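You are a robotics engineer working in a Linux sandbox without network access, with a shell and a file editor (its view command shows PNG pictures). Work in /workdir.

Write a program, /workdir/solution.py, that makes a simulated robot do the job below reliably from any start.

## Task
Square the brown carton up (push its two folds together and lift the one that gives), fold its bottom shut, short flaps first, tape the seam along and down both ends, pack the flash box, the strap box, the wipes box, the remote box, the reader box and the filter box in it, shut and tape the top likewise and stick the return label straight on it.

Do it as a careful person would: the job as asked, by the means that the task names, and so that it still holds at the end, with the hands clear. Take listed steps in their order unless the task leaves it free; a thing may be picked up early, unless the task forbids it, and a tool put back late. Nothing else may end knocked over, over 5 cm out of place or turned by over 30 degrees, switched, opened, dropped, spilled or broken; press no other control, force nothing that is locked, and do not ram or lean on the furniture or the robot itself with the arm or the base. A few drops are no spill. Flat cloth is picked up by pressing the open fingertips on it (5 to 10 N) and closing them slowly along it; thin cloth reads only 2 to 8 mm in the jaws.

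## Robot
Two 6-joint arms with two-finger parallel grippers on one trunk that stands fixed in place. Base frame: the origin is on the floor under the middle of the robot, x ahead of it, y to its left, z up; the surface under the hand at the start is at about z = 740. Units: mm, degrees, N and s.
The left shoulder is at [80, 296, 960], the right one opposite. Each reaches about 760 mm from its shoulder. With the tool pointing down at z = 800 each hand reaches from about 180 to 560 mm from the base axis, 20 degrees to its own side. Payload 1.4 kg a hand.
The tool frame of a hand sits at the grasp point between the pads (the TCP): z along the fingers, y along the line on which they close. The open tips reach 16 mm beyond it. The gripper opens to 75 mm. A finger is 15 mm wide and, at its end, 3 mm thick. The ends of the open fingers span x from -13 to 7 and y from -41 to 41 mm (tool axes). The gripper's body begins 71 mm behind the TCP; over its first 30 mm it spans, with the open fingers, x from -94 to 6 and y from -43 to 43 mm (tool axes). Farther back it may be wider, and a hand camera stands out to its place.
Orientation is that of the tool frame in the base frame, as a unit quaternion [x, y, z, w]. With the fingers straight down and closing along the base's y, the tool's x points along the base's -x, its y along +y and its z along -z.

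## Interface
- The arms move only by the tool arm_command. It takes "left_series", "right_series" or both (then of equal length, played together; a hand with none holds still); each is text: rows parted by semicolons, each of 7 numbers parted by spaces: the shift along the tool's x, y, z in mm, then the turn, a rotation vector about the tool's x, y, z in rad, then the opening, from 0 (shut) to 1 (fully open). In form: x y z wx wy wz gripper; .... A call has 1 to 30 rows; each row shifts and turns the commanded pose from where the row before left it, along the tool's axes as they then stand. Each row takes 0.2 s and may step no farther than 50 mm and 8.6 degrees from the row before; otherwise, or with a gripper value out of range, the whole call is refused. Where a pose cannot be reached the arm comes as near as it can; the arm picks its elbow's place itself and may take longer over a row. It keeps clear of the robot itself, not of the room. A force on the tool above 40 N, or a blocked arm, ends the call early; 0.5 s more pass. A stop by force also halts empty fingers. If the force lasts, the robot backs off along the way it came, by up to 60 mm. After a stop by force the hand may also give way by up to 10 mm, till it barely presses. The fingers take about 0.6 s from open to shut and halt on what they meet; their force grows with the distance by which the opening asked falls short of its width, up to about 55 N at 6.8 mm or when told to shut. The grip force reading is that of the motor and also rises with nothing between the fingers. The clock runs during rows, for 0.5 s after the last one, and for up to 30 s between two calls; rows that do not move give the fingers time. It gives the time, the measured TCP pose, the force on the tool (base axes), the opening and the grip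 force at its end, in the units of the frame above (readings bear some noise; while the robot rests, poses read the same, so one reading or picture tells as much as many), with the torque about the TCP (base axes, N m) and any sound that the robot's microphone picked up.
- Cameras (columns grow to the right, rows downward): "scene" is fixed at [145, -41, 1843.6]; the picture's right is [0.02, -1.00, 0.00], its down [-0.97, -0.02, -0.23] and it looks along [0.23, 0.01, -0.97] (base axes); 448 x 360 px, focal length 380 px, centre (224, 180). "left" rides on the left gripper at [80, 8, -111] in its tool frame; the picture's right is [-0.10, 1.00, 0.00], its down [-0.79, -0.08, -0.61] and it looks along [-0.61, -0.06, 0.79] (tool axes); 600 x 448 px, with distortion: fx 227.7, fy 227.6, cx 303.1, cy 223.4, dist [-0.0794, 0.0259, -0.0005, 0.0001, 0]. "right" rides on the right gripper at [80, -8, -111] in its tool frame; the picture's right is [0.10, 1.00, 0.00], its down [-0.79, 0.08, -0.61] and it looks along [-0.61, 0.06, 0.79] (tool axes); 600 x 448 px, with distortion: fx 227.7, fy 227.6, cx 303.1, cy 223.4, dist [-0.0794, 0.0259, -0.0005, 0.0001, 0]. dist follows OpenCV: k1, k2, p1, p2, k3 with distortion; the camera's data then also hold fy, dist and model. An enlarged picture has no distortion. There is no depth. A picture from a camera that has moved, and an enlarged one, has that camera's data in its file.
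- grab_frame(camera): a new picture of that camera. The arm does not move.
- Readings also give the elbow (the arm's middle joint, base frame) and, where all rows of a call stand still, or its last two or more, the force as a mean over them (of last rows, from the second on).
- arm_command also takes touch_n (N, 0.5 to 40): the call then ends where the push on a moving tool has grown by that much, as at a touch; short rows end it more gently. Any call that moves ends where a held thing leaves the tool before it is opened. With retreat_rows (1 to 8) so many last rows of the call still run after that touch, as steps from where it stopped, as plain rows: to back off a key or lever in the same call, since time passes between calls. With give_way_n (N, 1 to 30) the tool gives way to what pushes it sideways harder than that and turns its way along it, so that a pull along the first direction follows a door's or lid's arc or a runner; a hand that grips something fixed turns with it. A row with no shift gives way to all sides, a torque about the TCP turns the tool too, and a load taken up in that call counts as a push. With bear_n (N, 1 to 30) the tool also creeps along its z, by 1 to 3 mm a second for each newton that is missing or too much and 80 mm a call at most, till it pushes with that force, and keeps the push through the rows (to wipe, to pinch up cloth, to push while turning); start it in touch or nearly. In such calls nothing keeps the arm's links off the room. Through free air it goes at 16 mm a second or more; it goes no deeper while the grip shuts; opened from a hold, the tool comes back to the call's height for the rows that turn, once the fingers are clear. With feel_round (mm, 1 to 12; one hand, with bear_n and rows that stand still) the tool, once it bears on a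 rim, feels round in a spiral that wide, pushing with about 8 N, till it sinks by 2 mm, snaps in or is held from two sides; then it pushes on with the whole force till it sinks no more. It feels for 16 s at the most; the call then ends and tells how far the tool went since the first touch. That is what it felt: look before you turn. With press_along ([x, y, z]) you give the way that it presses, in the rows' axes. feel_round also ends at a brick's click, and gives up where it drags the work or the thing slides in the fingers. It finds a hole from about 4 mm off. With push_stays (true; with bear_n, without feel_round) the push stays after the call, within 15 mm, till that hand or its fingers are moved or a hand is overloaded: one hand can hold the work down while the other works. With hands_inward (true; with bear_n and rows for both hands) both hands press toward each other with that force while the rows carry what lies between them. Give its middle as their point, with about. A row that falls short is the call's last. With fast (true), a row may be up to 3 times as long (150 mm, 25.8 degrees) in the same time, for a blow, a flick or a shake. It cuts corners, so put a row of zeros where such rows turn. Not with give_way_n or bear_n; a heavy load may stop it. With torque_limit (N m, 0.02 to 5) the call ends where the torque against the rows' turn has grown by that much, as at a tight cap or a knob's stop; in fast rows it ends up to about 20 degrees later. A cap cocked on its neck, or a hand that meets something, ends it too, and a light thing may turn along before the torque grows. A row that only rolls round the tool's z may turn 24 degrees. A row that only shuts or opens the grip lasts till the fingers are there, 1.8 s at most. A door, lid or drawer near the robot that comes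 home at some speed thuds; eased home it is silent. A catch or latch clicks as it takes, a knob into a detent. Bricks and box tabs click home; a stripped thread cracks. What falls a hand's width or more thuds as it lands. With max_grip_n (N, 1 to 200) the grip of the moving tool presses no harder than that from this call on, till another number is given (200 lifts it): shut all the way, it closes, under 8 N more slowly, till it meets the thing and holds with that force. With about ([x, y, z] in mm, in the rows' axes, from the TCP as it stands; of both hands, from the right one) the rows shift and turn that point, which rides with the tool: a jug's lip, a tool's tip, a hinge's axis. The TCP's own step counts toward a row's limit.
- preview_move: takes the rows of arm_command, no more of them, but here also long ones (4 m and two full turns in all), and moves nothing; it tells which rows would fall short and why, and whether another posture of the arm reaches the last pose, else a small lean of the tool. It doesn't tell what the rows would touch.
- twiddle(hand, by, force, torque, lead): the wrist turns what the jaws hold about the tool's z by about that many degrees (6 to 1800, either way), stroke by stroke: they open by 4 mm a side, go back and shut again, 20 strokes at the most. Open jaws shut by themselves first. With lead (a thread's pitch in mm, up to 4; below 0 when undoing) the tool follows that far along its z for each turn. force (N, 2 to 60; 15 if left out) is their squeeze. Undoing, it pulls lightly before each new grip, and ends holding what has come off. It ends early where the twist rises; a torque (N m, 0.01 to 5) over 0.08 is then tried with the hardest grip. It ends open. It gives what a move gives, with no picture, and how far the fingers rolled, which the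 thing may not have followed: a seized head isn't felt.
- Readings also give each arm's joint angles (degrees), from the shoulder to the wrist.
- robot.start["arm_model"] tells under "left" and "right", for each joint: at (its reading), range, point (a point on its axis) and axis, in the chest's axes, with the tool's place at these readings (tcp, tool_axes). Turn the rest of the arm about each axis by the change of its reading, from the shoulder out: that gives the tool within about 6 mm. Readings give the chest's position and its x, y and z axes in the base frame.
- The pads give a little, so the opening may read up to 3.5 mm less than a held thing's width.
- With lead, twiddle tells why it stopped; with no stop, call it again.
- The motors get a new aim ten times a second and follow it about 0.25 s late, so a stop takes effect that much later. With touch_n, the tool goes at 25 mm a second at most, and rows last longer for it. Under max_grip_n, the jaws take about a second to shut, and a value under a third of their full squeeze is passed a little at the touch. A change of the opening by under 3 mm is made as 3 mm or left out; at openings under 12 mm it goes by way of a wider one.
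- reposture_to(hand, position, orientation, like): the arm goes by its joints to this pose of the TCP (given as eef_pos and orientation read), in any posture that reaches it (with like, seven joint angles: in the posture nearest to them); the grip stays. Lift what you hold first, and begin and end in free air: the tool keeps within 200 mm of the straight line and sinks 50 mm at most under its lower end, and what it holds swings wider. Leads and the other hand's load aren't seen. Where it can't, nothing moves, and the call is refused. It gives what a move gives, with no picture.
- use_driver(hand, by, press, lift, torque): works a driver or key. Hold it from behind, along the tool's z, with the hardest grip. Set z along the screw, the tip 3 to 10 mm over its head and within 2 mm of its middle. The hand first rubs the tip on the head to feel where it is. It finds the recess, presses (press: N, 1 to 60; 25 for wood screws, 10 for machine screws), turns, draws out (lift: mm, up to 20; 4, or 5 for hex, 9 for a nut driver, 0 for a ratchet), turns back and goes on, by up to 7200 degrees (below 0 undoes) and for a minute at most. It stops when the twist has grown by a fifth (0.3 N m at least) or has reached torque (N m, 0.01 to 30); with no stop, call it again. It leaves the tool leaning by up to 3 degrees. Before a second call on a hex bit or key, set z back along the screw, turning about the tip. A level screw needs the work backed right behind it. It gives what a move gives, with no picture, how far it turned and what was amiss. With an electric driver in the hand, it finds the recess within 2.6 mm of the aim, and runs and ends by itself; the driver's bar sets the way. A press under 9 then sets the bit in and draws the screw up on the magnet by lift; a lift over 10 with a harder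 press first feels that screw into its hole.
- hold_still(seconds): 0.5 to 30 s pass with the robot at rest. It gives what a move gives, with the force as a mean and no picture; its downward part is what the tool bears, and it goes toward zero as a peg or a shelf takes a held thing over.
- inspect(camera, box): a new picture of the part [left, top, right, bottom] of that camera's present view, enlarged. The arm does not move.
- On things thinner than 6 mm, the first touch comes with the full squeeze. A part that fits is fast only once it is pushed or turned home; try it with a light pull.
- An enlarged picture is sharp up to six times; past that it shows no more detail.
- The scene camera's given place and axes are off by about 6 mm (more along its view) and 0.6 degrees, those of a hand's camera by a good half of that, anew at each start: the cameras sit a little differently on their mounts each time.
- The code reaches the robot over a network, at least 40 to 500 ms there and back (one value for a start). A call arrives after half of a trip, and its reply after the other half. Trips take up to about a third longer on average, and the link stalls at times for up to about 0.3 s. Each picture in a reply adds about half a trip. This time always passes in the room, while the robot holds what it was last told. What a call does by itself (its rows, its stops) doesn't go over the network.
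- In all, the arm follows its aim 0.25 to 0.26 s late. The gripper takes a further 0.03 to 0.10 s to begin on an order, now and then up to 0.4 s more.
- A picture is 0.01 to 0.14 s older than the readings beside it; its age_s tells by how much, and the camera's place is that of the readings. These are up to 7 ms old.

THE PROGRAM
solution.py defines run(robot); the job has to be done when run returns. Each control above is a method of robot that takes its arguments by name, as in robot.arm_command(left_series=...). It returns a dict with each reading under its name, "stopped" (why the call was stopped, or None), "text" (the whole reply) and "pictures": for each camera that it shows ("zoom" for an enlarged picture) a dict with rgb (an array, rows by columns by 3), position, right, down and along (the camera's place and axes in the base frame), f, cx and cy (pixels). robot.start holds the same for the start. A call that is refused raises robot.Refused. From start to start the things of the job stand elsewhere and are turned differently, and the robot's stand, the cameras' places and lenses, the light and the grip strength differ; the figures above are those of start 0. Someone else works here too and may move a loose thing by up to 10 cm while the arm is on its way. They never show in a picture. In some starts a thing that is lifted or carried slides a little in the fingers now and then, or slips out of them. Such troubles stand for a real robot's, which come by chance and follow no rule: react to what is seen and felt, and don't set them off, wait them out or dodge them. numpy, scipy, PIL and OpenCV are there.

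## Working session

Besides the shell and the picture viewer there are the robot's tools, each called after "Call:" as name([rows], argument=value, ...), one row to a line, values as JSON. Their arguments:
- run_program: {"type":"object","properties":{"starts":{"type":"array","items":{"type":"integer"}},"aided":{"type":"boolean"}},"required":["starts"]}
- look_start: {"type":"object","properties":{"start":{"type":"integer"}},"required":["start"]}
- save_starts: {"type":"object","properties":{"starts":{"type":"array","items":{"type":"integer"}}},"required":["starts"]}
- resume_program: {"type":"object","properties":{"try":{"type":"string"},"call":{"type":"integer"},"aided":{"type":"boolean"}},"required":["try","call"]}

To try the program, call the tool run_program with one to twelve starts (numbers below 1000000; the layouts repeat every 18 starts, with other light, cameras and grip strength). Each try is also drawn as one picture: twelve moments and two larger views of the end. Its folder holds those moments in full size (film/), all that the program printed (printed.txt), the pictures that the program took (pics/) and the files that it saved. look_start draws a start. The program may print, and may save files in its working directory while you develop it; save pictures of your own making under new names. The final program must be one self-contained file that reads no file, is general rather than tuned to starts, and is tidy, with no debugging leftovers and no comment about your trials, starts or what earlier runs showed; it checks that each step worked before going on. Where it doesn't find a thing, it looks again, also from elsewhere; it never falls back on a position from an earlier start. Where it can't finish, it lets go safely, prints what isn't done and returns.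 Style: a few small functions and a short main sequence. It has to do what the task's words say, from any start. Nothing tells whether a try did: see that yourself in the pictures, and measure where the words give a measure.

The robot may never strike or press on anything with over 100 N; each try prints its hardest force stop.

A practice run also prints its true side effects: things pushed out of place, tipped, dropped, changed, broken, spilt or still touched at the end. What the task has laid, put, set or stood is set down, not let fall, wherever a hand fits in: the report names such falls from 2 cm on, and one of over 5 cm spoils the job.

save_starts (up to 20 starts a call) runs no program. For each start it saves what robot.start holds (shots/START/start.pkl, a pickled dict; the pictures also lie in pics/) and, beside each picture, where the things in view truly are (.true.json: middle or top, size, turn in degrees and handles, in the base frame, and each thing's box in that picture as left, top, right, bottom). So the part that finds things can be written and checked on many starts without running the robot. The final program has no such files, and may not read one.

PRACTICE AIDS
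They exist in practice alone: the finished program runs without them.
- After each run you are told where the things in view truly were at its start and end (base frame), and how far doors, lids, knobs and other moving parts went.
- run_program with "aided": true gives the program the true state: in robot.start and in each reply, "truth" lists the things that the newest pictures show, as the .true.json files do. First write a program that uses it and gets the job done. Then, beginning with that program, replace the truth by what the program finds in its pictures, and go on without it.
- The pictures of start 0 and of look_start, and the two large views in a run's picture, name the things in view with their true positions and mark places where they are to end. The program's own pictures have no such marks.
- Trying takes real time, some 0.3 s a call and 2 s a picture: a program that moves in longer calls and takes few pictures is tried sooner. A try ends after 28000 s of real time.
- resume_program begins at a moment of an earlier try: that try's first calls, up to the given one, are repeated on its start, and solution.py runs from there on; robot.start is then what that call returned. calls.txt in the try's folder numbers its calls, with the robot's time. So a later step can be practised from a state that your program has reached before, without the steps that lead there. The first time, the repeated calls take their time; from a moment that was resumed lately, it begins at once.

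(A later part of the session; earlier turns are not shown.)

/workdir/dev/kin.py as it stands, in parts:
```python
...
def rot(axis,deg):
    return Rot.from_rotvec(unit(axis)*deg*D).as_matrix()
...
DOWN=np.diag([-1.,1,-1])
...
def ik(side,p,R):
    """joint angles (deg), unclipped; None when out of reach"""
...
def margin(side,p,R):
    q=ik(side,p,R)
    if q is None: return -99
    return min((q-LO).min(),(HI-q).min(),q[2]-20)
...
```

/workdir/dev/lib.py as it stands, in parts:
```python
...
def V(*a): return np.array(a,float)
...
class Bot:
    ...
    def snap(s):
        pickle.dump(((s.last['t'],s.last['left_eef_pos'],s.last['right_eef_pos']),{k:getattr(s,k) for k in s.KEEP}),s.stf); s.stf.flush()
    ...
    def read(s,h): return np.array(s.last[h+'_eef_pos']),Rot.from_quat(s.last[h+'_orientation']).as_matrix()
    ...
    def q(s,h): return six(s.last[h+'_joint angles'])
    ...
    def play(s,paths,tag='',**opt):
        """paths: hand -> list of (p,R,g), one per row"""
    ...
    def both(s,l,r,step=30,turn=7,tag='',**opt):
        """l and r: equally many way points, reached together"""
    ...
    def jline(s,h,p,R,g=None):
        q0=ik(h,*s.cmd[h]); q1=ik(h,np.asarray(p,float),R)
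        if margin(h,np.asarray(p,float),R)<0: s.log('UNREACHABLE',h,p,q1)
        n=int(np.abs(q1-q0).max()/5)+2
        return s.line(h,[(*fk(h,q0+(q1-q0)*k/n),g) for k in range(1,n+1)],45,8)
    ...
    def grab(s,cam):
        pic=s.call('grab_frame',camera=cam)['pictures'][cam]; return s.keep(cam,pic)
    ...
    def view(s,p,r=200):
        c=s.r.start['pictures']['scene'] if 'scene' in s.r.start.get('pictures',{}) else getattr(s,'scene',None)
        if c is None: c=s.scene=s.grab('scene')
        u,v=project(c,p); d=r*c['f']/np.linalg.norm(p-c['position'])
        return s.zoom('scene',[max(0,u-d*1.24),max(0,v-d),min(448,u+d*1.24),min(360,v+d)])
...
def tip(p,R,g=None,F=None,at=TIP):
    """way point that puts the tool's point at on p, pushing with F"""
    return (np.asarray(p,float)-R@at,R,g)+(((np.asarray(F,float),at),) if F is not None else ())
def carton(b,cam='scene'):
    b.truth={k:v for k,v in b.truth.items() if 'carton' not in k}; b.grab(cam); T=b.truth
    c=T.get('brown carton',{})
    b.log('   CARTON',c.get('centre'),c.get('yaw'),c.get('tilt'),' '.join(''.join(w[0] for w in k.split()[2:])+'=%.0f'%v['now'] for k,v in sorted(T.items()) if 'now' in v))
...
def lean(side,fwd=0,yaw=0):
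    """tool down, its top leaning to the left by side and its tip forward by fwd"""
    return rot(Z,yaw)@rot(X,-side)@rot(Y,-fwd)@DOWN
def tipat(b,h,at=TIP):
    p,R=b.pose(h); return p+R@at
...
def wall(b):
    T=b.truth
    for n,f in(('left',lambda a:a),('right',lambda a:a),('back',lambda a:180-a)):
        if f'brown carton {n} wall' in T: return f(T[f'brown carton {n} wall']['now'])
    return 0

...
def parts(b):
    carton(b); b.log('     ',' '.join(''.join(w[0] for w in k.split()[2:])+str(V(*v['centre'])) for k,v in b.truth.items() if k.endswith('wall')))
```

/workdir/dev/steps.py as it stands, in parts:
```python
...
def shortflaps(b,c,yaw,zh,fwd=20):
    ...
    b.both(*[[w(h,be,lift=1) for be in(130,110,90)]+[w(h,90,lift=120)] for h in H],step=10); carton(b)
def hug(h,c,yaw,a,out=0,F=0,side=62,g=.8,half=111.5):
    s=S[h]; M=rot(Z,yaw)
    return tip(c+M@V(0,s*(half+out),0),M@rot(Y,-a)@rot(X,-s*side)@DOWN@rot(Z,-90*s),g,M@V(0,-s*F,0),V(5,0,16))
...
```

Call:
run_program(starts=[0], aided=true)

```text
start 0: the program ran to its end; ended at 406 s after 204 calls; force stops 0; side effects: none; picture: runs/051_start0/film.png
truly, at the start (base frame, mm): brown carton middle [400.0, 5.0, 742.0], turned -90.0 degrees; flash box middle [530.0, 314.0, 764.0], turned -90.0 degrees; brown carton inside top [355.0, 5.0, 818.0], turned -90.0 degrees; strap box middle [530.0, 224.0, 760.0], turned -90.0 degrees; wipes box middle [325.0, 314.0, 758.0], turned -90.0 degrees; remote box middle [317.0, 224.0, 757.0], turned -90.0 degrees; reader box middle [420.0, 224.0, 755.0], turned -90.0 degrees; filter box middle [425.0, 314.0, 754.0], turned -90.0 degrees; return label middle [474.0, -510.0, 815.0], turned -90.0 degrees; brown carton front bottom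 flap middle [311.0, 5.0, 742.0], turned to 0.0 degrees (shut 90.0, open 0.0); brown carton left bottom flap middle [315.0, 40.0, 748.0], turned to 0.0 degrees (shut 90.0, open 0.0); brown carton back bottom flap middle [311.0, -145.0, 751.0], turned to 0.0 degrees (shut 90.0, open 0.0); brown carton left wall middle [400.0, 40.0, 748.0], turned to 2.0 degrees (shut 90.0, open 0.0); brown carton back wall middle [400.0, -145.0, 751.0], turned to 178.0 degrees (shut 90.0, open 0.0); loan tray middle [425.0, 270.0, 746.0], turned -90.0 degrees; brown carton front top flap middle [489.0, 5.0, 742.0], turned to 0.0 degrees (shut 90.0, open 0.0)
truly, at the end (base frame, mm): brown carton middle [433.0, 25.0, 742.0], turned -104.0 degrees; flash box middle [530.0, 314.0, 764.0], turned -90.0 degrees; brown carton inside top [389.0, 36.0, 818.0], turned -104.0 degrees; strap box middle [530.0, 224.0, 760.0], turned -90.0 degrees; wipes box middle [325.0, 314.0, 758.0], turned -90.0 degrees; remote box middle [317.0, 224.0, 757.0], turned -90.0 degrees; reader box middle [420.0, 224.0, 755.0], turned -90.0 degrees; filter box middle [425.0, 314.0, 754.0], turned -90.0 degrees; return label middle [474.0, -510.0, 815.0], turned -90.0 degrees; brown carton back wall middle [395.0, -120.0, 751.0], turned to 178.0 degrees (shut 90.0, open 0.0); brown carton back bottom flap middle [309.0, -98.0, 751.0], turned to 0.0 degrees (shut 90.0, open 0.0); brown carton back top flap middle [481.0, -142.0, 751.0], turned to 0.0 degrees (shut 90.0, open 0.0); brown carton front bottom flap middle [347.0, 47.0, 742.0], turned to 0.0 degrees (shut 90.0, open 0.0); brown carton front top flap middle [519.0, 3.0, 742.0], turned to 0.0 degrees (shut 90.0, open 0.0); brown carton left wall middle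 [441.0, 59.0, 748.0], turned to 2.0 degrees (shut 90.0, open 0.0); brown carton left bottom flap middle [359.0, 80.0, 748.0], turned to 0.0 degrees (shut 90.0, open 0.0)
truly, parts that move: brown carton front bottom flap turns from 90 (shut) to 0 (open) degrees: 0 at the start, 0 to 0 on the way, 0 at the end; brown carton left bottom flap turns from 90 (shut) to 0 (open) degrees: 0 at the start, 0 to 0 on the way, 0 at the end; brown carton back bottom flap turns from 90 (shut) to 0 (open) degrees: 0 at the start, 0 to 0 on the way, 0 at the end; brown carton left wall turns from 90 (shut) to 0 (open) degrees: 2 at the start, 2 to 2 on the way, 2 at the end; brown carton back wall turns from 90 (shut) to 0 (open) degrees: 178 at the start, 178 to 178 on the way, 178 at the end; brown carton front top flap turns from 90 (shut) to 0 (open) degrees: 0 at the start, 0 to 0 on the way, 0 at the end; brown carton left top flap turns from 90 (shut) to 0 (open) degrees: 0 at the start, 0 to 0 on the way, 0 at the end; brown carton back top flap turns from 90 (shut) to 0 (open) degrees: 0 at the start, 0 to 0 on the way, 0 at the end
```

```bash
cd /workdir; W=120 tools/l 50
```

```text
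/workdir/runs/051_start0
#1 t=1.4 l tip[302.5 349. 1002.4] e[0.4 -1. -0.6] r[0.4 0.3 0.3] F[2.1 1.5 1.7] w0.0 q[-8 3 94 84 90 -8] 
28 -90 0 n [0.47, -0.0, 0.88] z 754.8 [4.8 5.1 5.5 4.9 3.4 4.3]
42 0 0 n [0.0, -0.67, 0.74] z 751.1 [5. 5. 4.7 4. 2.6 3.1]
25 0 0 n [0.0, -0.42, 0.91] z 752.0 [5.1 4.8 4.1 4.3 3. 3.2]
28 45 0 n [-0.33, -0.33, 0.88] z 751.3 [-1. 5. 5. 4.1 3.5 2.9]
28 -45 0 n [0.33, -0.33, 0.88] z 753.0 [4.8 4.9 4.5 4.9 2.7 3.8]
12 -90 0 n [0.21, -0.0, 0.98] z 753.9 [5.1 4.9 4.7 4.4 3.7 3.3]
12 0 0 n [0.0, -0.21, 0.98] z 752.8 [5. 5.1 5.2 4.8 2.9 2.4]
35 -90 0 n [0.57, -0.0, 0.82] z 753.8 [4.8 4.8 5. 5.1 4.2 3.9]
28 90 0 n [-0.47, -0.0, 0.88] z 751.4 [-1. -1. -1. 4.1 3.6 2.5]
```

```bash
cd /workdir/dev; cat > exp.py <<'E'
from steps import *
def w(h,c,yaw,a,side,roll,g,out=0,F=0):
    s=S[h]; M=rot(Z,yaw); R=M@rot(Y,-a)@rot(X,-s*side)@DOWN@rot(Z,roll*s); n=R.T@M@V(0,-s,0)
    at=V(-2+(7*np.sign(n[0]) if abs(n[0])>.1 else 0),(g*37.5+3)*np.sign(n[1]) if abs(n[1])>.1 else 0,16)
    return tip(c+M@V(0,s*(112+out),0),R,g,M@V(0,-s*F,0),at)
def run(robot):
    b=Bot(robot)
    b.go('right',(V(370,-200,980),lean(-30,20),0))
    b.report=lambda t,h: b.snap()
    b.grab('scene')
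    for side,roll,g,a in((65,0,0,20),(48,0,0,20),(62,-90,.8,35),(62,-45,0,20),(30,0,0,20),(21,0,0,20),(76,0,0,20)):
        T=b.truth; l,r=[V(*T[f'brown carton {h} wall']['centre']) for h in H]; c=(l+r)/2; c[2]=862; yaw=np.arctan2(r[0]-l[0],l[1]-r[1])/D
        go=lambda *way,step=6: b.both(*[[w(h,c+Z*dz,yaw,a,side,roll,g,o,F) for dz,o,F in way] for h in H],step=step)
        if min(margin(h,*w(h,c,yaw,a,side,roll,g)[:2]) for h in H)<2: b.log(side,roll,g,a,'unreachable'); continue
        b.play({h:b.jline(h,*w(h,c+Z*20,yaw,a,side,roll,g,45)[:3]) for h in H})
        go((0,8,0),step=15); go((0,0,0))
        for F in (3,6,9,13):
            go((0,0,F),(16,0,F))
            b.grab('scene'); b.log(side,roll,g,a,'F',F,'lift',[T[f'brown carton {h} wall']['centre'][2]-819 for h in H],wall(b),b.F('left'),b.F('right'),tipat(b,'left'),tipat(b,'right'))
            go((-4,0,F),(-4,0,0))
        go((0,12,0)); go((20,45,0),step=15); b.grab('scene')
E
```

```text
(no output)
```

Call:
resume_program(try="037_start0", call=35, aided=true)

```text
start 0: the program ran to its end; ended at 236 s after 128 calls; force stops 0; side effects: none; picture: runs/052_start0/film.png
truly, at the start (base frame, mm): brown carton middle [400.0, 5.0, 742.0], turned -90.0 degrees; flash box middle [530.0, 314.0, 764.0], turned -90.0 degrees; brown carton inside top [355.0, 5.0, 818.0], turned -90.0 degrees; strap box middle [530.0, 224.0, 760.0], turned -90.0 degrees; wipes box middle [325.0, 314.0, 758.0], turned -90.0 degrees; remote box middle [317.0, 224.0, 757.0], turned -90.0 degrees; reader box middle [420.0, 224.0, 755.0], turned -90.0 degrees; filter box middle [425.0, 314.0, 754.0], turned -90.0 degrees; return label middle [474.0, -510.0, 815.0], turned -90.0 degrees; brown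 carton front bottom flap middle [311.0, 5.0, 742.0], turned to 0.0 degrees (shut 90.0, open 0.0); brown carton left bottom flap middle [315.0, 40.0, 748.0], turned to 0.0 degrees (shut 90.0, open 0.0); brown carton back bottom flap middle [311.0, -145.0, 751.0], turned to 0.0 degrees (shut 90.0, open 0.0); brown carton left wall middle [400.0, 40.0, 748.0], turned to 2.0 degrees (shut 90.0, open 0.0); brown carton back wall middle [400.0, -145.0, 751.0], turned to 178.0 degrees (shut 90.0, open 0.0); loan tray middle [425.0, 270.0, 746.0], turned -90.0 degrees; brown carton front top flap middle [489.0, 5.0, 742.0], turned to 0.0 degrees (shut 90.0, open 0.0)
truly, at the end (base frame, mm): brown carton middle [364.0, -25.0, 742.0], turned -83.0 degrees; flash box middle [530.0, 314.0, 764.0], turned -90.0 degrees; strap box middle [530.0, 224.0, 760.0], turned -90.0 degrees; wipes box middle [325.0, 314.0, 758.0], turned -90.0 degrees; remote box middle [317.0, 224.0, 757.0], turned -90.0 degrees; reader box middle [420.0, 224.0, 755.0], turned -90.0 degrees; filter box middle [425.0, 314.0, 754.0], turned -90.0 degrees; return label middle [474.0, -510.0, 815.0], turned -90.0 degrees; brown carton left wall middle [351.0, 78.0, 818.0], turned to 83.2 degrees (shut 90.0, open 0.0); brown carton right wall middle [379.0, -144.0, 818.0], turned to 83.2 degrees (shut 90.0, open 0.0); brown carton left bottom flap middle [267.0, 67.0, 818.0], turned to -0.0 degrees (shut 90.0, open 0.0); brown carton right bottom flap middle [294.0, -155.0, 818.0], turned to -0.0 degrees (shut 90.0, open 0.0); brown carton left top flap middle [435.0, 88.0, 818.0], turned to 1.0 degrees (shut 90.0, open 0.0); brown carton right top flap middle [463.0, -134.0, 818.0], turned to -0.0 degrees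 (shut 90.0, open 0.0); brown carton back wall middle [366.0, -42.0, 894.0], turned to 96.8 degrees (shut 90.0, open 0.0); brown carton back bottom flap middle [278.0, -53.0, 894.0], turned to 0.0 degrees (shut 90.0, open 0.0)
truly, parts that move: brown carton front bottom flap turns from 90 (shut) to 0 (open) degrees: 0 at the start, 0 to 0.4 on the way, 0.4 at the end; brown carton left bottom flap turns from 90 (shut) to 0 (open) degrees: 0 at the start, 0 to 0 on the way, -0 at the end; brown carton back bottom flap turns from 90 (shut) to 0 (open) degrees: 0 at the start, 0 to 0 on the way, 0 at the end; brown carton left wall turns from 90 (shut) to 0 (open) degrees: 2 at the start, 2 to 135 on the way, 83.2 at the end; brown carton back wall turns from 90 (shut) to 0 (open) degrees: 178 at the start, 45 to 178 on the way, 96.8 at the end; brown carton front top flap turns from 90 (shut) to 0 (open) degrees: 0 at the start, 0 to 0 on the way, 0 at the end; brown carton right bottom flap turns from 90 (shut) to 0 (open) degrees: -0 at the start, -0 to -0 on the way, -0 at the end; brown carton right wall turns from 90 (shut) to 0 (open) degrees: 90 at the start, 44.9 to 135 on the way, 83.2 at the end
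```

```bash
cd /workdir; W=140 tools/l 50
```

```text
/workdir/runs/052_start0
resumed from /workdir/runs/037_start0/state.pk 35
#36 t=49.5 r tip[375.8 -189.8 964.7] e[-1.8 2.4 -2.1] r[0.3 0.2 0.4] F[0.5 0.1 -0.4] w0.0 q[2 -2 114 44 61 18] 
65 0 0 20 F 3 lift [0.0, 0.0] 87.9 [-1.2 3. 0.] [-0.4 -2.5 -1.1] [406.7 71.3 870.] [422.9 -155.4 870.7]
65 0 0 20 F 6 lift [0.0, 0.0] 87.4 [-1.3 6.3 -0.1] [2.4 -7.6 -0.8] [405.2 70.2 870.7] [424.8 -154.6 870.6]
65 0 0 20 F 9 lift [0.0, 5.0] 85.7 [-1.6 8.2 0.1] [1.3 -7.8 0.1] [404.7 69.2 871.8] [423.6 -154.4 869.4]
65 0 0 20 F 13 lift [-6.0, 76.0] 44.9 [0. 0.7 -0.1] [1.1 -2.2 -1.1] [395.7 48.3 886.4] [408. -128.2 883.6]
48 0 0 20 F 3 lift [-2.0, 9.0] 71.5 [-0.3 2.7 1.] [1.8 -3.2 -0.6] [397.1 82.1 876.3] [429.9 -139.9 869.7]
48 0 0 20 F 6 lift [-6.0, 15.0] 60.1 [-1.5 3.4 -1.9] [3.6 -4.2 -1.5] [398.2 76.3 882.3] [428.8 -135.9 871.7]
48 0 0 20 F 9 lift [-9.0, 41.0] 47.4 [-1.8 2.8 0.6] [1.7 -2.8 -1.3] [395.5 67.3 886.2] [420.3 -121.5 878.1]
48 0 0 20 F 13 lift [-5.0, 24.0] 60.7 [-1.1 0.6 1.5] [0.1 -1.1 -1.1] [392.6 54.2 900.8] [410.2 -107. 883.8]
62 -90 0.8 35 F 3 lift [-36.0, 31.0] 129.9 [-0.2 1.1 0.3] [1.3 -0.6 0.3] [370.4 166.7 873.4] [398. -51.7 874.6]
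62 -90 0.8 35 F 6 lift [-36.0, 29.0] 130.6 [-0.2 0.5 1.] [-0.6 0. 0.6] [367.1 162.4 875.3] [393.8 -45.8 877.]
62 -90 0.8 35 F 9 lift [-37.0, 31.0] 130.7 [0.2 -0.6 0.] [0.2 0.3 0.1] [362.7 159. 876.] [388.4 -42.4 879.9]
62 -90 0.8 35 F 13 lift [-39.0, 31.0] 131.7 [1.3 1. 0.1] [1.3 0. -1.4] [360.2 153.3 878.9] [384.4 -36.4 881.7]
62 -45 0 20 F 3 lift [-1.0, 0.0] 94.0 [0.2 4.8 -1.2] [0.6 -4.4 0.1] [361.4 118. 867.] [385.7 -113.6 869.9]
62 -45 0 20 F 6 lift [-1.0, 0.0] 93.8 [-0.5 8. -1.6] [0.1 -6.6 0.3] [361.7 117.4 867.6] [385.2 -113.3 870.]
62 -45 0 20 F 9 lift [57.0, -2.0] 118.7 [-1.2 1.4 -1.2] [0.5 -3.2 -0.5] [358. 109. 870.5] [376.1 -100.2 874.9]
62 -45 0 20 F 13 lift [57.0, -5.0] 129.1 [-0.1 0.2 -1.2] [0.9 -1.1 -0.3] [352.3 101.7 876.6] [370.8 -93.1 881.5]
30 0 0 20 F 3 lift [11.0, 9.0] 90.5 [-0.3 1.8 -1.3] [0.4 -1.8 -1.9] [354.6 81.1 870.] [374.2 -147. 872.2]
30 0 0 20 F 6 lift [14.0, 15.0] 90.1 [-1.7 7. -1.4] [0.6 -6. -1.2] [355.1 80.4 869.7] [375.1 -145.6 872.8]
30 0 0 20 F 9 lift [14.0, 15.0] 90.2 [0.1 9. -0.2] [1.1 -8.2 -0.2] [355. 79.8 869.6] [374.7 -144.9 872.8]
30 0 0 20 F 13 lift [13.0, 15.0] 90.0 [-1.3 10. -1.9] [0.4 -11.5 -1.8] [354.8 79.3 868.8] [375.8 -143.2 873.1]
21 0 0 20 F 3 lift [10.0, 11.0] 88.6 [-1. 1.8 0.1] [1.1 -2.1 -1.2] [353.2 79.8 870.2] [375.4 -147.9 872.6]
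21 0 0 20 F 6 lift [14.0, 14.0] 88.3 [-0.5 5. -1.7] [0.7 -4.9 -0.5] [352.8 79.2 871.4] [375.4 -146.9 872.9]
21 0 0 20 F 9 lift [13.0, 14.0] 88.1 [-0.8 7.7 -2.2] [0. -8.2 -1.2] [353.2 78.8 870.5] [375. -145.5 872.6]
21 0 0 20 F 13 lift [12.0, 15.0] 88.0 [-0.7 11.8 -1.7] [0.8 -13. -1.] [352.9 78.2 869.7] [373.9 -143.9 873.3]
76 0 0 20 F 3 lift [10.0, 14.0] 87.2 [0.1 3.2 -0.1] [0.5 -3.4 -1.1] [351.9 79.5 869.5] [378.1 -145.9 870.4]
76 0 0 20 F 6 lift [13.0, 15.0] 87.1 [-0.6 6. -2.5] [0.3 -5.8 -0.2] [352.4 78.4 871.5] [378.8 -146.2 871.2]
76 0 0 20 F 9 lift [11.0, 14.0] 85.4 [-0.9 7.6 -2.3] [1.5 -8.5 -1.4] [350.7 78.5 870.] [378.7 -145.3 869.9]
76 0 0 20 F 13 lift [12.0, 14.0] 82.7 [-1.3 11.7 -2.] [2. -12.7 -1.1] [350.3 77.7 871.1] [379.4 -144.5 869.6]
```

```bash
cd /workdir/dev; cat > scan2.py <<'E'
from lib import *
S={'left':1,'right':-1}
def pose(h,c,a,side,roll):
    s=S[h]; R=rot(Y,-a)@rot(X,-s*side)@DOWN@rot(Z,roll*s)
    return tip(c+V(0,s*113,0),R)[:2]
HULL=np.array([[x,y,z] for x,ys,z in((-94,43,-71),(6,43,-71),(-94,43,-101),(6,43,-101),(100,25,-91),(100,25,-131),(-84,40,-206),(-4,40,-206),(-84,40,-126),(-4,40,-126)) for y in(-ys,ys)],float)
for side,roll in((27,0),(78,-90)):
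    print('side',side,roll)
    for z in(790,815,840,865,890,920,950):
        row=''
        for x in(290,330,370,410,450,490):
            ok=[]
            for a in range(-70,100,5):
                p,R=pose('left',V(x,0,z),a,side,roll); q=ik('left',p,R)
                if q is None or margin('left',p,R)<4 or q[2]>165: continue
                P=p+HULL@R.T
                if (P[:,2]<np.where(P[:,1]>185,800,755)).any() or ((P[:,0]<165)&(P[:,2]<900)).any(): continue
                ok.append(a)
            row+=' %4d..%3d |'%(min(ok),max(ok)) if ok else '     --    |'
        print('  z',z,row)
E
python3 scan2.py
```

```text
side 27 0
  z 790   -25.. 10 |  -25.. 30 |  -25.. 45 |  -25.. 45 |  -20.. 45 |  -10.. 45 |
  z 815   -40.. 10 |  -40.. 30 |  -35.. 55 |  -25.. 55 |  -20.. 55 |  -10.. 55 |
  z 840   -45.. 20 |  -40.. 30 |  -30.. 60 |  -25.. 60 |  -15.. 60 |  -10.. 60 |
  z 865   -45.. 20 |  -35.. 40 |  -30.. 60 |  -20.. 70 |  -15.. 70 |   -5.. 70 |
  z 890   -40.. 35 |  -30.. 50 |  -25.. 65 |  -20.. 80 |  -10.. 80 |   -5.. 80 |
  z 920   -35.. 45 |  -25.. 60 |  -20.. 70 |  -15.. 80 |   -5.. 85 |    0.. 85 |
  z 950   -25.. 65 |  -20.. 70 |  -15.. 75 |  -10.. 85 |   -5.. 90 |    5.. 90 |
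side 78 -90
  z 790      --    |     --    |     --    |     --    |     --    |     --    |
  z 815      --    |     --    |     --    |     --    |     --    |     --    |
  z 840      --    |     --    |     --    |     --    |     --    |     --    |
  z 865   -70..-70 |  -70..-70 |   70.. 75 |   70.. 80 |   70.. 85 |   70.. 95 |
  z 890   -70.. 65 |  -65.. 70 |  -60.. 75 |  -50.. 85 |  -45.. 90 |  -35.. 95 |
  z 920   -70.. 70 |  -60.. 75 |  -55.. 80 |  -45.. 85 |  -40.. 95 |  -30.. 95 |
  z 950   -60.. 80 |  -55.. 85 |  -50.. 85 |  -40.. 90 |  -35.. 95 |  -30.. 95 |
```

```bash
cd /workdir/dev; python3 - <<'E'
s=open('steps.py').read()
s=s[:s.index('def hug(')]
s+='''def hug(h,c,yaw,a,out=0,F=0,side=27,half=111.5):
    s=S[h]; M=rot(Z,yaw)
    return tip(c+M@V(0,s*(half+out),0),M@rot(Y,-a)@rot(X,-s*side)@DOWN,0,M@V(0,-s*F,0),V(-2,-4*s,14))
def hugs(b,way,step=15,tag='',**k):
    b.both(*[[hug(h,*w,**k) for w in way] for h in H],step=step,tag=tag)
def hugon(b,c,yaw,a,up=70,F=9,**k):
    b.play({h:b.jline(h,*hug(h,c+Z*up,yaw,a,35,**k)[:3]) for h in H})
    hugs(b,[(c,yaw,a,20)],**k); hugs(b,[(c,yaw,a,0,0),(c,yaw,a,0,F)],step=5,**k)
def hugoff(b,c,yaw,a,up=70,a1=None,**k):
    hugs(b,[(c,yaw,a,0,0),(c,yaw,a,25,0)],step=5,**k); hugs(b,[(c+Z*up,yaw,a if a1 is None else a1,35,0)],**k)
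def quarter(b,c,yaw,end,yaw1,far,a0=60,F=9):
    """turn by 90 deg, the near end up; far: how far the far lower edge lies beyond the grip"""
    hugon(b,c,yaw,a0,F=F); carton(b); low=c[2]-740
    for ts in((0,),(15,30),(45,60),(75,90)):
        way=[]
        for t in ts:
            p=c+(V(*end,0)-c)*t/90; p[2]=740+low*np.cos(t*D)+far*np.sin(t*D)+16
            way.append((p,yaw+(yaw1-yaw)*t/90,a0-t,0,F))
        hugs(b,way); parts(b)
    p=V(*end,740+far-2); hugs(b,[(p,yaw1,a0-90,0,F)],step=4); carton(b)
    hugoff(b,p,yaw1,a0-90,60,0); parts(b)
'''
open('steps.py','w').write(s)
E
cat > exp.py <<'E'
from steps import *
def run(robot):
    b=Bot(robot)
    b.go('right',(V(370,-200,980),lean(-30,20),0))
    c=V(414,-41,840)+rot(Z,4)@V(-10,0,0)
    quarter(b,c,4,(340,0),0,137,a0=62)
    b.view(c,260)
E
```

```text
(no output)
```

Call:
resume_program(try="037_start0", call=35, aided=true)

```text
start 0: the program ran to its end; ended at 74 s after 20 calls; force stops 0; side effects: none; picture: runs/053_start0/film.png
truly, at the start (base frame, mm): brown carton middle [400.0, 5.0, 742.0], turned -90.0 degrees; flash box middle [530.0, 314.0, 764.0], turned -90.0 degrees; brown carton inside top [355.0, 5.0, 818.0], turned -90.0 degrees; strap box middle [530.0, 224.0, 760.0], turned -90.0 degrees; wipes box middle [325.0, 314.0, 758.0], turned -90.0 degrees; remote box middle [317.0, 224.0, 757.0], turned -90.0 degrees; reader box middle [420.0, 224.0, 755.0], turned -90.0 degrees; filter box middle [425.0, 314.0, 754.0], turned -90.0 degrees; return label middle [474.0, -510.0, 815.0], turned -90.0 degrees; brown carton front bottom flap middle [311.0, 5.0, 742.0], turned to 0.0 degrees (shut 90.0, open 0.0); brown carton left bottom flap middle [315.0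, 40.0, 748.0], turned to 0.0 degrees (shut 90.0, open 0.0); brown carton back bottom flap middle [311.0, -145.0, 751.0], turned to 0.0 degrees (shut 90.0, open 0.0); brown carton left wall middle [400.0, 40.0, 748.0], turned to 2.0 degrees (shut 90.0, open 0.0); brown carton back wall middle [400.0, -145.0, 751.0], turned to 178.0 degrees (shut 90.0, open 0.0); loan tray middle [425.0, 270.0, 746.0], turned -90.0 degrees; brown carton front top flap middle [489.0, 5.0, 742.0], turned to 0.0 degrees (shut 90.0, open 0.0)
truly, at the end (base frame, mm): brown carton middle [244.0, -2.0, 866.0], turned -86.0 degrees; flash box middle [530.0, 314.0, 764.0], turned -90.0 degrees; brown carton inside top [321.0, 3.0, 911.0], turned -86.0 degrees; strap box middle [530.0, 224.0, 760.0], turned -90.0 degrees; wipes box middle [325.0, 314.0, 758.0], turned -90.0 degrees; remote box middle [317.0, 224.0, 757.0], turned -90.0 degrees; reader box middle [420.0, 224.0, 755.0], turned -90.0 degrees; filter box middle [425.0, 314.0, 754.0], turned -90.0 degrees; return label middle [474.0, -510.0, 815.0], turned -90.0 degrees; brown carton right bottom flap middle [328.0, -115.0, 951.0], turned to 0.0 degrees (shut 90.0, open 0.0); brown carton left bottom flap middle [314.0, 108.0, 951.0], turned to 0.0 degrees (shut 90.0, open 0.0); brown carton right wall middle [328.0, -115.0, 866.0], turned to 85.3 degrees (shut 90.0, open 0.0); brown carton left wall middle [314.0, 108.0, 866.0], turned to 85.3 degrees (shut 90.0, open 0.0); brown carton right top flap middle [328.0, -115.0, 782.0], turned to -0.0 degrees (shut 90.0, open 0.0); brown carton left top flap middle [314.0, 108.0, 782.0], turned to 0.0 degrees (shut 90.0, open 0.0); brown carton back bottom flap middle [398.0, -4.0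, 955.0], turned to 0.0 degrees (shut 90.0, open 0.0)
truly, parts that move: brown carton front bottom flap turns from 90 (shut) to 0 (open) degrees: 0 at the start, 0 to 0.4 on the way, 0.4 at the end; brown carton left bottom flap turns from 90 (shut) to 0 (open) degrees: 0 at the start, 0 to 0 on the way, 0 at the end; brown carton back bottom flap turns from 90 (shut) to 0 (open) degrees: 0 at the start, 0 to 0 on the way, 0 at the end; brown carton left wall turns from 90 (shut) to 0 (open) degrees: 2 at the start, 2 to 88.8 on the way, 85.3 at the end; brown carton back wall turns from 90 (shut) to 0 (open) degrees: 178 at the start, 90 to 178 on the way, 94.7 at the end; brown carton front top flap turns from 90 (shut) to 0 (open) degrees: 0 at the start, 0 to 0 on the way, 0 at the end; brown carton right bottom flap turns from 90 (shut) to 0 (open) degrees: -0 at the start, -0 to -0 on the way, 0 at the end; brown carton right wall turns from 90 (shut) to 0 (open) degrees: 90 at the start, 83.7 to 90 on the way, 85.3 at the end
```

```bash
cd /workdir; W=140 tools/l 50
```

```text
/workdir/runs/053_start0
resumed from /workdir/runs/037_start0/state.pk 35
#36 t=49.5 r tip[375.8 -189.8 964.7] e[-1.8 2.4 -2.1] r[0.3 0.2 0.4] F[0.5 0.1 -0.4] w0.0 q[2 -2 114 44 61 18] 
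#37 t=54.0 l tip[396.4 107.4 904.3] e[-1.1 0.6 -3.4] r[0.5 0.6 -0.4] F[-0.2 -0.8 0.2] w0.0 q[30 -5 154 -33 94 18] 
#37 t=54.0 r tip[419.5 -190.5 906.9] e[1.1 -0.7 -0.8] r[0.1 0.5 -0.2] F[0.7 0.9 0.2] w0.0 q[3 -6 154 -30 62 4] 
#38 t=55.8 l tip[399.4 92.2 837.6] e[0.8 0.2 -0.3] r[0.2 -0.1 -0.1] F[-0.7 -0.3 0.2] w0.0 q[33 17 156 -58 96 20] 
#38 t=55.8 r tip[418.6 -174. 839.4] e[1.3 0.8 1.5] r[-0.1 -0.3 0.2] F[0.2 -0.9 1.3] w0.0 q[7 14 159 -57 65 6] 
#39 t=57.9 l tip[400.2 70.3 840.] e[0.2 -1.5 1.9] r[-0.6 -0.5 -0.7] F[-1.8 9.1 1.7] w0.0 q[36 18 154 -58 99 21] 
#39 t=57.9 r tip[414.6 -153.3 837.1] e[-1.2 1.4 -0.8] r[0.4 0.2 0.3] F[1. -10.8 0.8] w0.0 q[11 15 159 -59 68 8] 
 CARTON [415.0, -41.0, 742.0] -86.0 0 bw=92 lbf=0 ltf=0 lw=88 rbf=-0 rtf=-0 rw=88
#41 t=59.2 l tip[395.4 71.3 847.5] e[-4.4 -0.5 -6.1] r[0.4 0.9 -1.] F[-1.3 7.8 -1.7] w0.0 q[37 14 153 -51 99 21] 
#41 t=59.2 r tip[411.5 -152.6 849.3] e[-4.2 2.1 -4.4] r[0.2 0.9 0.6] F[-0.1 -7.1 -2.] w0.0 q[12 10 159 -52 68 8] 
 CARTON [409.0, -42.0, 751.0] -85.0 2 bbf=0 bw=92 lbf=0 ltf=0 lw=88 rbf=-0 rtf=-0 rw=88
 rw[419. -154. 830.] lw[401. 69. 825.] bw[412. -44. 904.]
#43 t=61.5 l tip[370.9 84.5 902.] e[-8.4 -1.3 -5.] r[0.7 1.1 -1.1] F[-3.1 8.3 -1.5] w0.0 q[28 0 129 13 80 28] 
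#43 t=61.5 r tip[392.8 -138.9 909.5] e[2.3 2.3 2.] r[0.5 -0.7 0.] F[-1.5 -8.4 -1.8] w0.0 q[14 -2 130 14 68 15] 
 CARTON [339.0, -29.0, 818.0] -83.0 31 bw=96 lbf=0 ltf=0 lw=84 rbf=0 rtf=-0 rw=84
 rw[391. -141. 888.] lw[366. 81. 879.] bw[419. -30. 949.]
#45 t=63.8 l tip[351.1 98.4 916.9] e[-7.4 -1.4 -3.2] r[0.2 1.1 -0.6] F[-3.9 8.7 -1.2] w0.0 q[20 16 102 51 65 26] 
#45 t=63.8 r tip[370. -126.5 920.] e[5.5 1.1 -0.3] r[-0. -1.4 -0.] F[-0.7 -8.3 -0.7] w0.0 q[14 16 102 52 64 19] 
 CARTON [282.0, -17.0, 862.0] -84.0 60 bw=96 lbf=0 ltf=0 lw=84 rbf=0 rtf=-0 rw=84
 rw[360. -128. 901.] lw[337. 94. 898.] bw[416. -18. 937.]
#47 t=66.2 l tip[332.7 112.9 889.5] e[-5. -0.9 0.5] r[0.4 0.6 -0.4] F[-3.1 9.4 -0.7] w0.0 q[15 40 82 79 57 20] 
#47 t=66.2 r tip[342.3 -113.9 886.] e[4.1 -0.1 -2.9] r[-0.1 -1.7 0.4] F[-1.5 -9.7 -0.5] w0.0 q[14 39 83 76 57 19] 
 CARTON [245.0, -1.0, 874.0] -86.0 89 bw=95 lbf=0 ltf=0 lw=85 rbf=0 rtf=-0 rw=85
 rw[329. -115. 872.] lw[315. 108. 878.] bw[399. -5. 876.]
#49 t=68.1 l tip[332.8 113.6 876.7] e[-4.8 -0.2 5.7] r[0.5 1. -0.4] F[-2.5 9.3 2.1] w0.0 q[15 42 83 77 57 20] 
#49 t=68.1 r tip[342.4 -112.9 878.2] e[4.2 0.8 7.2] r[0.2 -1.2 0.2] F[2. -8.5 2.7] w0.0 q[14 40 84 75 56 19] 
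 CARTON [244.0, -2.0, 866.0] -86.0 90 bw=95 lbf=0 ltf=0 lw=85 rbf=0 rtf=-0 rw=85
#51 t=71.0 l tip[336.4 137.5 869.5] e[-1.3 -1.2 -1.6] r[-0. 0.7 0.1] F[1.5 0.1 0.1] w0.0 q[12 42 85 76 57 16] 
#51 t=71.0 r tip[340.1 -136.1 870.6] e[2.2 2.5 -0.4] r[0.3 -0.1 0.1] F[-0.1 0.6 -0.1] w0.0 q[10 41 86 75 57 16] 
#52 t=72.8 l tip[340.5 148.5 928.5] e[0.6 -0.2 -2.] r[0.2 0.1 -0.1] F[0.6 -0.5 0.3] w0.0 q[12 12 104 58 63 17] 
#52 t=72.8 r tip[340.4 -148.5 929.8] e[0.6 0.2 -0.7] r[0.1 0.5 0.1] F[1.5 -0.2 0.7] w0.0 q[11 12 106 57 62 17] 
 CARTON [244.0, -2.0, 866.0] -86.0 90 bbf=0 lbf=0 ltf=0 lw=85 rbf=0 rtf=-0 rw=85
 rw[328. -115. 866.] lw[314. 108. 866.]
```

```bash
cd /workdir/dev; cat >> steps.py <<'E'
def cpose(b):
    T=b.truth; l,r=[V(*T[f'brown carton {h} wall']['centre']) for h in H]
    return (l+r)/2,np.arctan2(r[0]-l[0],l[1]-r[1])/D
def shift(b,c,yaw,c1,yaw1,a=15,F=7):
    hugon(b,c,yaw,a,F=F); hugs(b,[(c+Z*14,yaw,a,0,F),(c1+Z*14,yaw1,a,0,F),(c1-Z*3,yaw1,a,0,F)],step=10); hugoff(b,c1,yaw1,a,110,25)
E
cat > exp.py <<'E'
from steps import *
def run(robot):
    b=Bot(robot)
    c,yaw=cpose(b); c[2]=880
    shift(b,c,yaw,V(410,0,880),0); parts(b); c,yaw=cpose(b)
    shortflaps(b,c,yaw,913); b.view(c,200)
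E
```

```text
(no output)
```

Call:
resume_program(try="053_start0", call=52, aided=true)

```text
start 0: the program ran to its end; ended at 106 s after 20 calls; force stops 0; side effects: none; picture: runs/054_start0/film.png
truly, at the start (base frame, mm): brown carton middle [400.0, 5.0, 742.0], turned -90.0 degrees; flash box middle [530.0, 314.0, 764.0], turned -90.0 degrees; brown carton inside top [355.0, 5.0, 818.0], turned -90.0 degrees; strap box middle [530.0, 224.0, 760.0], turned -90.0 degrees; wipes box middle [325.0, 314.0, 758.0], turned -90.0 degrees; remote box middle [317.0, 224.0, 757.0], turned -90.0 degrees; reader box middle [420.0, 224.0, 755.0], turned -90.0 degrees; filter box middle [425.0, 314.0, 754.0], turned -90.0 degrees; return label middle [474.0, -510.0, 815.0], turned -90.0 degrees; brown carton front bottom flap middle [311.0, 5.0, 742.0], turned to 0.0 degrees (shut 90.0, open 0.0); brown carton left bottom flap middle [315.0, 40.0, 748.0], turned to 0.0 degrees (shut 90.0, open 0.0); brown carton back bottom flap middle [311.0, -145.0, 751.0], turned to 0.0 degrees (shut 90.0, open 0.0); brown carton left wall middle [400.0, 40.0, 748.0], turned to 2.0 degrees (shut 90.0, open 0.0); brown carton back wall middle [400.0, -145.0, 751.0], turned to 178.0 degrees (shut 90.0, open 0.0); loan tray middle [425.0, 270.0, 746.0], turned -90.0 degrees; brown carton front top flap middle [489.0, 5.0, 742.0], turned to 0.0 degrees (shut 90.0, open 0.0)
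truly, at the end (base frame, mm): brown carton middle [335.0, -6.0, 866.0], turned -89.0 degrees; flash box middle [530.0, 314.0, 764.0], turned -90.0 degrees; brown carton inside top [412.0, -4.0, 911.0], turned -89.0 degrees; strap box middle [530.0, 224.0, 760.0], turned -90.0 degrees; wipes box middle [325.0, 314.0, 758.0], turned -90.0 degrees; remote box middle [317.0, 224.0, 757.0], turned -90.0 degrees; reader box middle [420.0, 224.0, 755.0], turned -90.0 degrees; filter box middle [425.0, 314.0, 754.0], turned -90.0 degrees; return label middle [474.0, -510.0, 815.0], turned -90.0 degrees; brown carton left bottom flap middle [410.0, 69.0, 920.0], turned to 80.2 degrees (shut 90.0, open 0.0); brown carton front bottom flap middle [335.0, -6.0, 955.0], turned to 0.4 degrees (shut 90.0, open 0.0); brown carton right bottom flap middle [414.0, -80.0, 920.0], turned to 79.6 degrees (shut 90.0, open 0.0); brown carton back bottom flap middle [489.0, -6.0, 955.0], turned to 0.0 degrees (shut 90.0, open 0.0); brown carton left wall middle [410.0, 106.0, 866.0], turned to 88.7 degrees (shut 90.0, open 0.0); brown carton right wall middle [415.0, -117.0, 866.0], turned to 88.7 degrees (shut 90.0, open 0.0); brown carton back wall middle [489.0, -6.0, 866.0], turned to 91.3 degrees (shut 90.0, open 0.0)
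truly, parts that move: brown carton front bottom flap turns from 90 (shut) to 0 (open) degrees: 0 at the start, 0 to 0.4 on the way, 0.4 at the end; brown carton left bottom flap turns from 90 (shut) to 0 (open) degrees: 0 at the start, 0 to 148.3 on the way, 80.2 at the end; brown carton back bottom flap turns from 90 (shut) to 0 (open) degrees: 0 at the start, 0 to 0 on the way, 0 at the end; brown carton left wall turns from 90 (shut) to 0 (open) degrees: 2 at the start, 2 to 88.8 on the way, 88.7 at the end; brown carton back wall turns from 90 (shut) to 0 (open) degrees: 178 at the start, 90 to 178 on the way, 91.3 at the end; brown carton front top flap turns from 90 (shut) to 0 (open) degrees: 0 at the start, 0 to 0 on the way, 0 at the end; brown carton right bottom flap turns from 90 (shut) to 0 (open) degrees: -0 at the start, -0 to 147.8 on the way, 79.6 at the end; brown carton right wall turns from 90 (shut) to 0 (open) degrees: 90 at the start, 83.7 to 90 on the way, 88.7 at the end
```

```bash
cd /workdir; W=140 tools/l 40; tools/fe
```

```text
/workdir/runs/054_start0
resumed from /workdir/runs/053_start0/state.pk 52
#53 t=74.7 l tip[313.6 144.2 944.1] e[0.8 -0.8 -1.5] r[0.1 -0. -0.1] F[2. -0.4 0.6] w0.0 q[17 -9 123 43 70 25] 
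#53 t=74.7 r tip[332.3 -151.6 944.4] e[0.9 0.2 -1.3] r[0.2 0.6 -0.2] F[0.4 0.2 -0.2] w0.0 q[12 -3 118 46 64 14] 
#54 t=76.4 l tip[313.4 130.6 876.1] e[-0.5 0.7 0.4] r[-0.1 -0.3 -0.3] F[1.1 -0.8 0.6] w0.0 q[20 -3 134 24 71 27] 
#54 t=76.4 r tip[331.9 -135.7 877.7] e[1.3 1.1 2.] r[0.2 -0.1 0.] F[-0.6 0.2 -0.1] w0.0 q[15 2 129 28 65 17] 
#55 t=78.5 l tip[312.1 110.1 874.2] e[-2.8 0.1 -1.5] r[-0. 0.2 -0.3] F[-2.7 7.8 0.6] w0.0 q[24 -1 133 23 72 31] 
#55 t=78.5 r tip[328.5 -115.9 875.8] e[-0.7 0.9 0.2] r[0.3 0.4 0.] F[-0.7 -7.7 0.6] w0.0 q[19 3 129 26 67 21] 
#56 t=82.1 l tip[408.1 113.1 871.9] e[-3. -0.7 -0.6] r[0.5 0.4 -0.1] F[-0.6 6.6 0.6] w0.0 q[17 19 109 31 69 21] 
#56 t=82.1 r tip[413.8 -112.4 874.8] e[2.6 1.3 2.1] r[-0.4 -0.3 0.4] F[0.5 -6.5 0.1] w0.0 q[16 18 109 30 68 21] 
#57 t=84.6 l tip[413.2 138. 874.] e[1.9 -0.8 -1.7] r[0.2 -0.3 0.4] F[1.3 -1.7 0.4] w0.0 q[13 18 110 31 67 18] 
#57 t=84.6 r tip[414.5 -136.9 874.] e[3.4 1.9 -1.6] r[-0.2 0. -0.1] F[0.8 -0.3 -0.3] w0.0 q[12 18 110 31 66 17] 
#58 t=86.9 l tip[411.1 148.4 981.2] e[-0.6 -0.4 -4.7] r[0.1 0.6 0.] F[-0.3 -0.3 -1.4] w0.0 q[12 4 103 44 68 16] 
#58 t=86.9 r tip[413.2 -145. 983.2] e[1.4 3.6 -2.7] r[0.3 0.4 0.3] F[-0.1 0.4 -1.2] w0.0 q[11 4 104 42 67 16] 
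 CARTON [335.0, -3.0, 866.0] -89.0 90 bbf=0 fbf=0 lbf=0 ltf=0 lw=89 rbf=1 rw=89
 lw[411. 109. 866.] rw[414. -115. 866.]
[[49, 48, 42, 42, 41], [46, 46, 41, 41, 40]]
#60 t=91.8 l tip[410.7 137.7 972.3] e[0.1 -0.9 -2.6] r[0.2 0.3 0.3] F[-1.7 0.1 -0.5] w0.0 q[13 -1 115 36 51 -70] 
#60 t=91.8 r tip[416.1 -143.1 972.5] e[1.8 1.4 -2.4] r[-0.3 0.7 -0.1] F[1. -0.5 -0.2] w0.0 q[9 0 113 39 48 -74] 
#61 t=94.3 l tip[414.2 80.7 958.2] e[2.2 11.9 -2.9] r[2. -0.7 1.6] F[1.9 3.9 2.1] w0.0 q[26 9 102 41 64 -56] 
#61 t=94.3 r tip[418.1 -85.1 960.] e[4.2 -10.3 -1.2] r[-1.7 -0.5 -1.6] F[-1.4 -4.9 0.4] w0.0 q[23 9 102 42 61 -59] 
 CARTON [335.0, -6.0, 866.0] -89.0 90 bbf=0 bw=91 fbf=0 lbf=37 lw=89 rbf=36 rw=89
#63 t=96.7 l tip[413.9 58.1 915.7] e[1.8 12.6 1.5] r[2. -0.6 0.8] F[-1.7 1.4 3.2] w0.0 q[31 21 93 46 71 -52] 
#63 t=96.7 r tip[417.9 -61.1 918.] e[4.4 -9.7 3.8] r[-1.6 -0.7 -1.1] F[-0.2 -3.6 4.5] w0.0 q[29 19 95 46 69 -54] 
 CARTON [335.0, -6.0, 866.0] -89.0 90 bbf=0 bw=91 fbf=0 lbf=97 lw=89 rbf=94 rw=89
#65 t=98.9 l tip[413.9 59.6 871.7] e[2.1 -2.2 1.3] r[-0.9 -0.5 0.2] F[-2. -1.3 1.9] w0.0 q[32 27 93 45 74 -52] 
#65 t=98.9 r tip[418.3 -64.4 873.5] e[4.7 3.4 3.2] r[1. -0.6 -0.2] F[-1.6 2. 1.7] w0.0 q[30 26 95 44 73 -54] 
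 CARTON [335.0, -6.0, 866.0] -89.0 90 bw=91 lbf=138 ltf=0 lw=89 rbf=136 rtf=-0 rw=89
#67 t=100.3 l tip[413.4 69.1 863.9] e[1.6 -5.4 3.7] r[-0.9 -1.2 -0.1] F[-0.3 -2.2 1.4] w0.0 q[32 28 93 45 76 -53] 
#67 t=100.3 r tip[418.4 -73.8 864.2] e[4.6 6.6 4.] r[1.1 -1. 0.] F[-0.2 1.7 1.7] w0.0 q[30 27 95 45 74 -55] 
 CARTON [335.0, -6.0, 866.0] -89.0 90 bw=91 lbf=148 ltf=0 lw=89 rbf=148 rtf=-0 rw=89
#69 t=105.5 l tip[411.3 46.2 1032.5] e[-0.7 1.1 -1.9] r[0.5 -0.5 0.2] F[-1.5 1.2 -1.9] w0.0 q[32 22 65 72 70 -51] 
#69 t=105.5 r tip[416. -50.5 1035.7] e[2.8 0.5 1.2] r[-0.1 -0.4 0.] F[-1.2 -0.7 -2.] w0.0 q[30 21 65 73 68 -54] 
 CARTON [335.0, -6.0, 866.0] -89.0 90 bbf=0 bw=91 fbf=0 lbf=80 lw=89 rbf=80 rw=89
```

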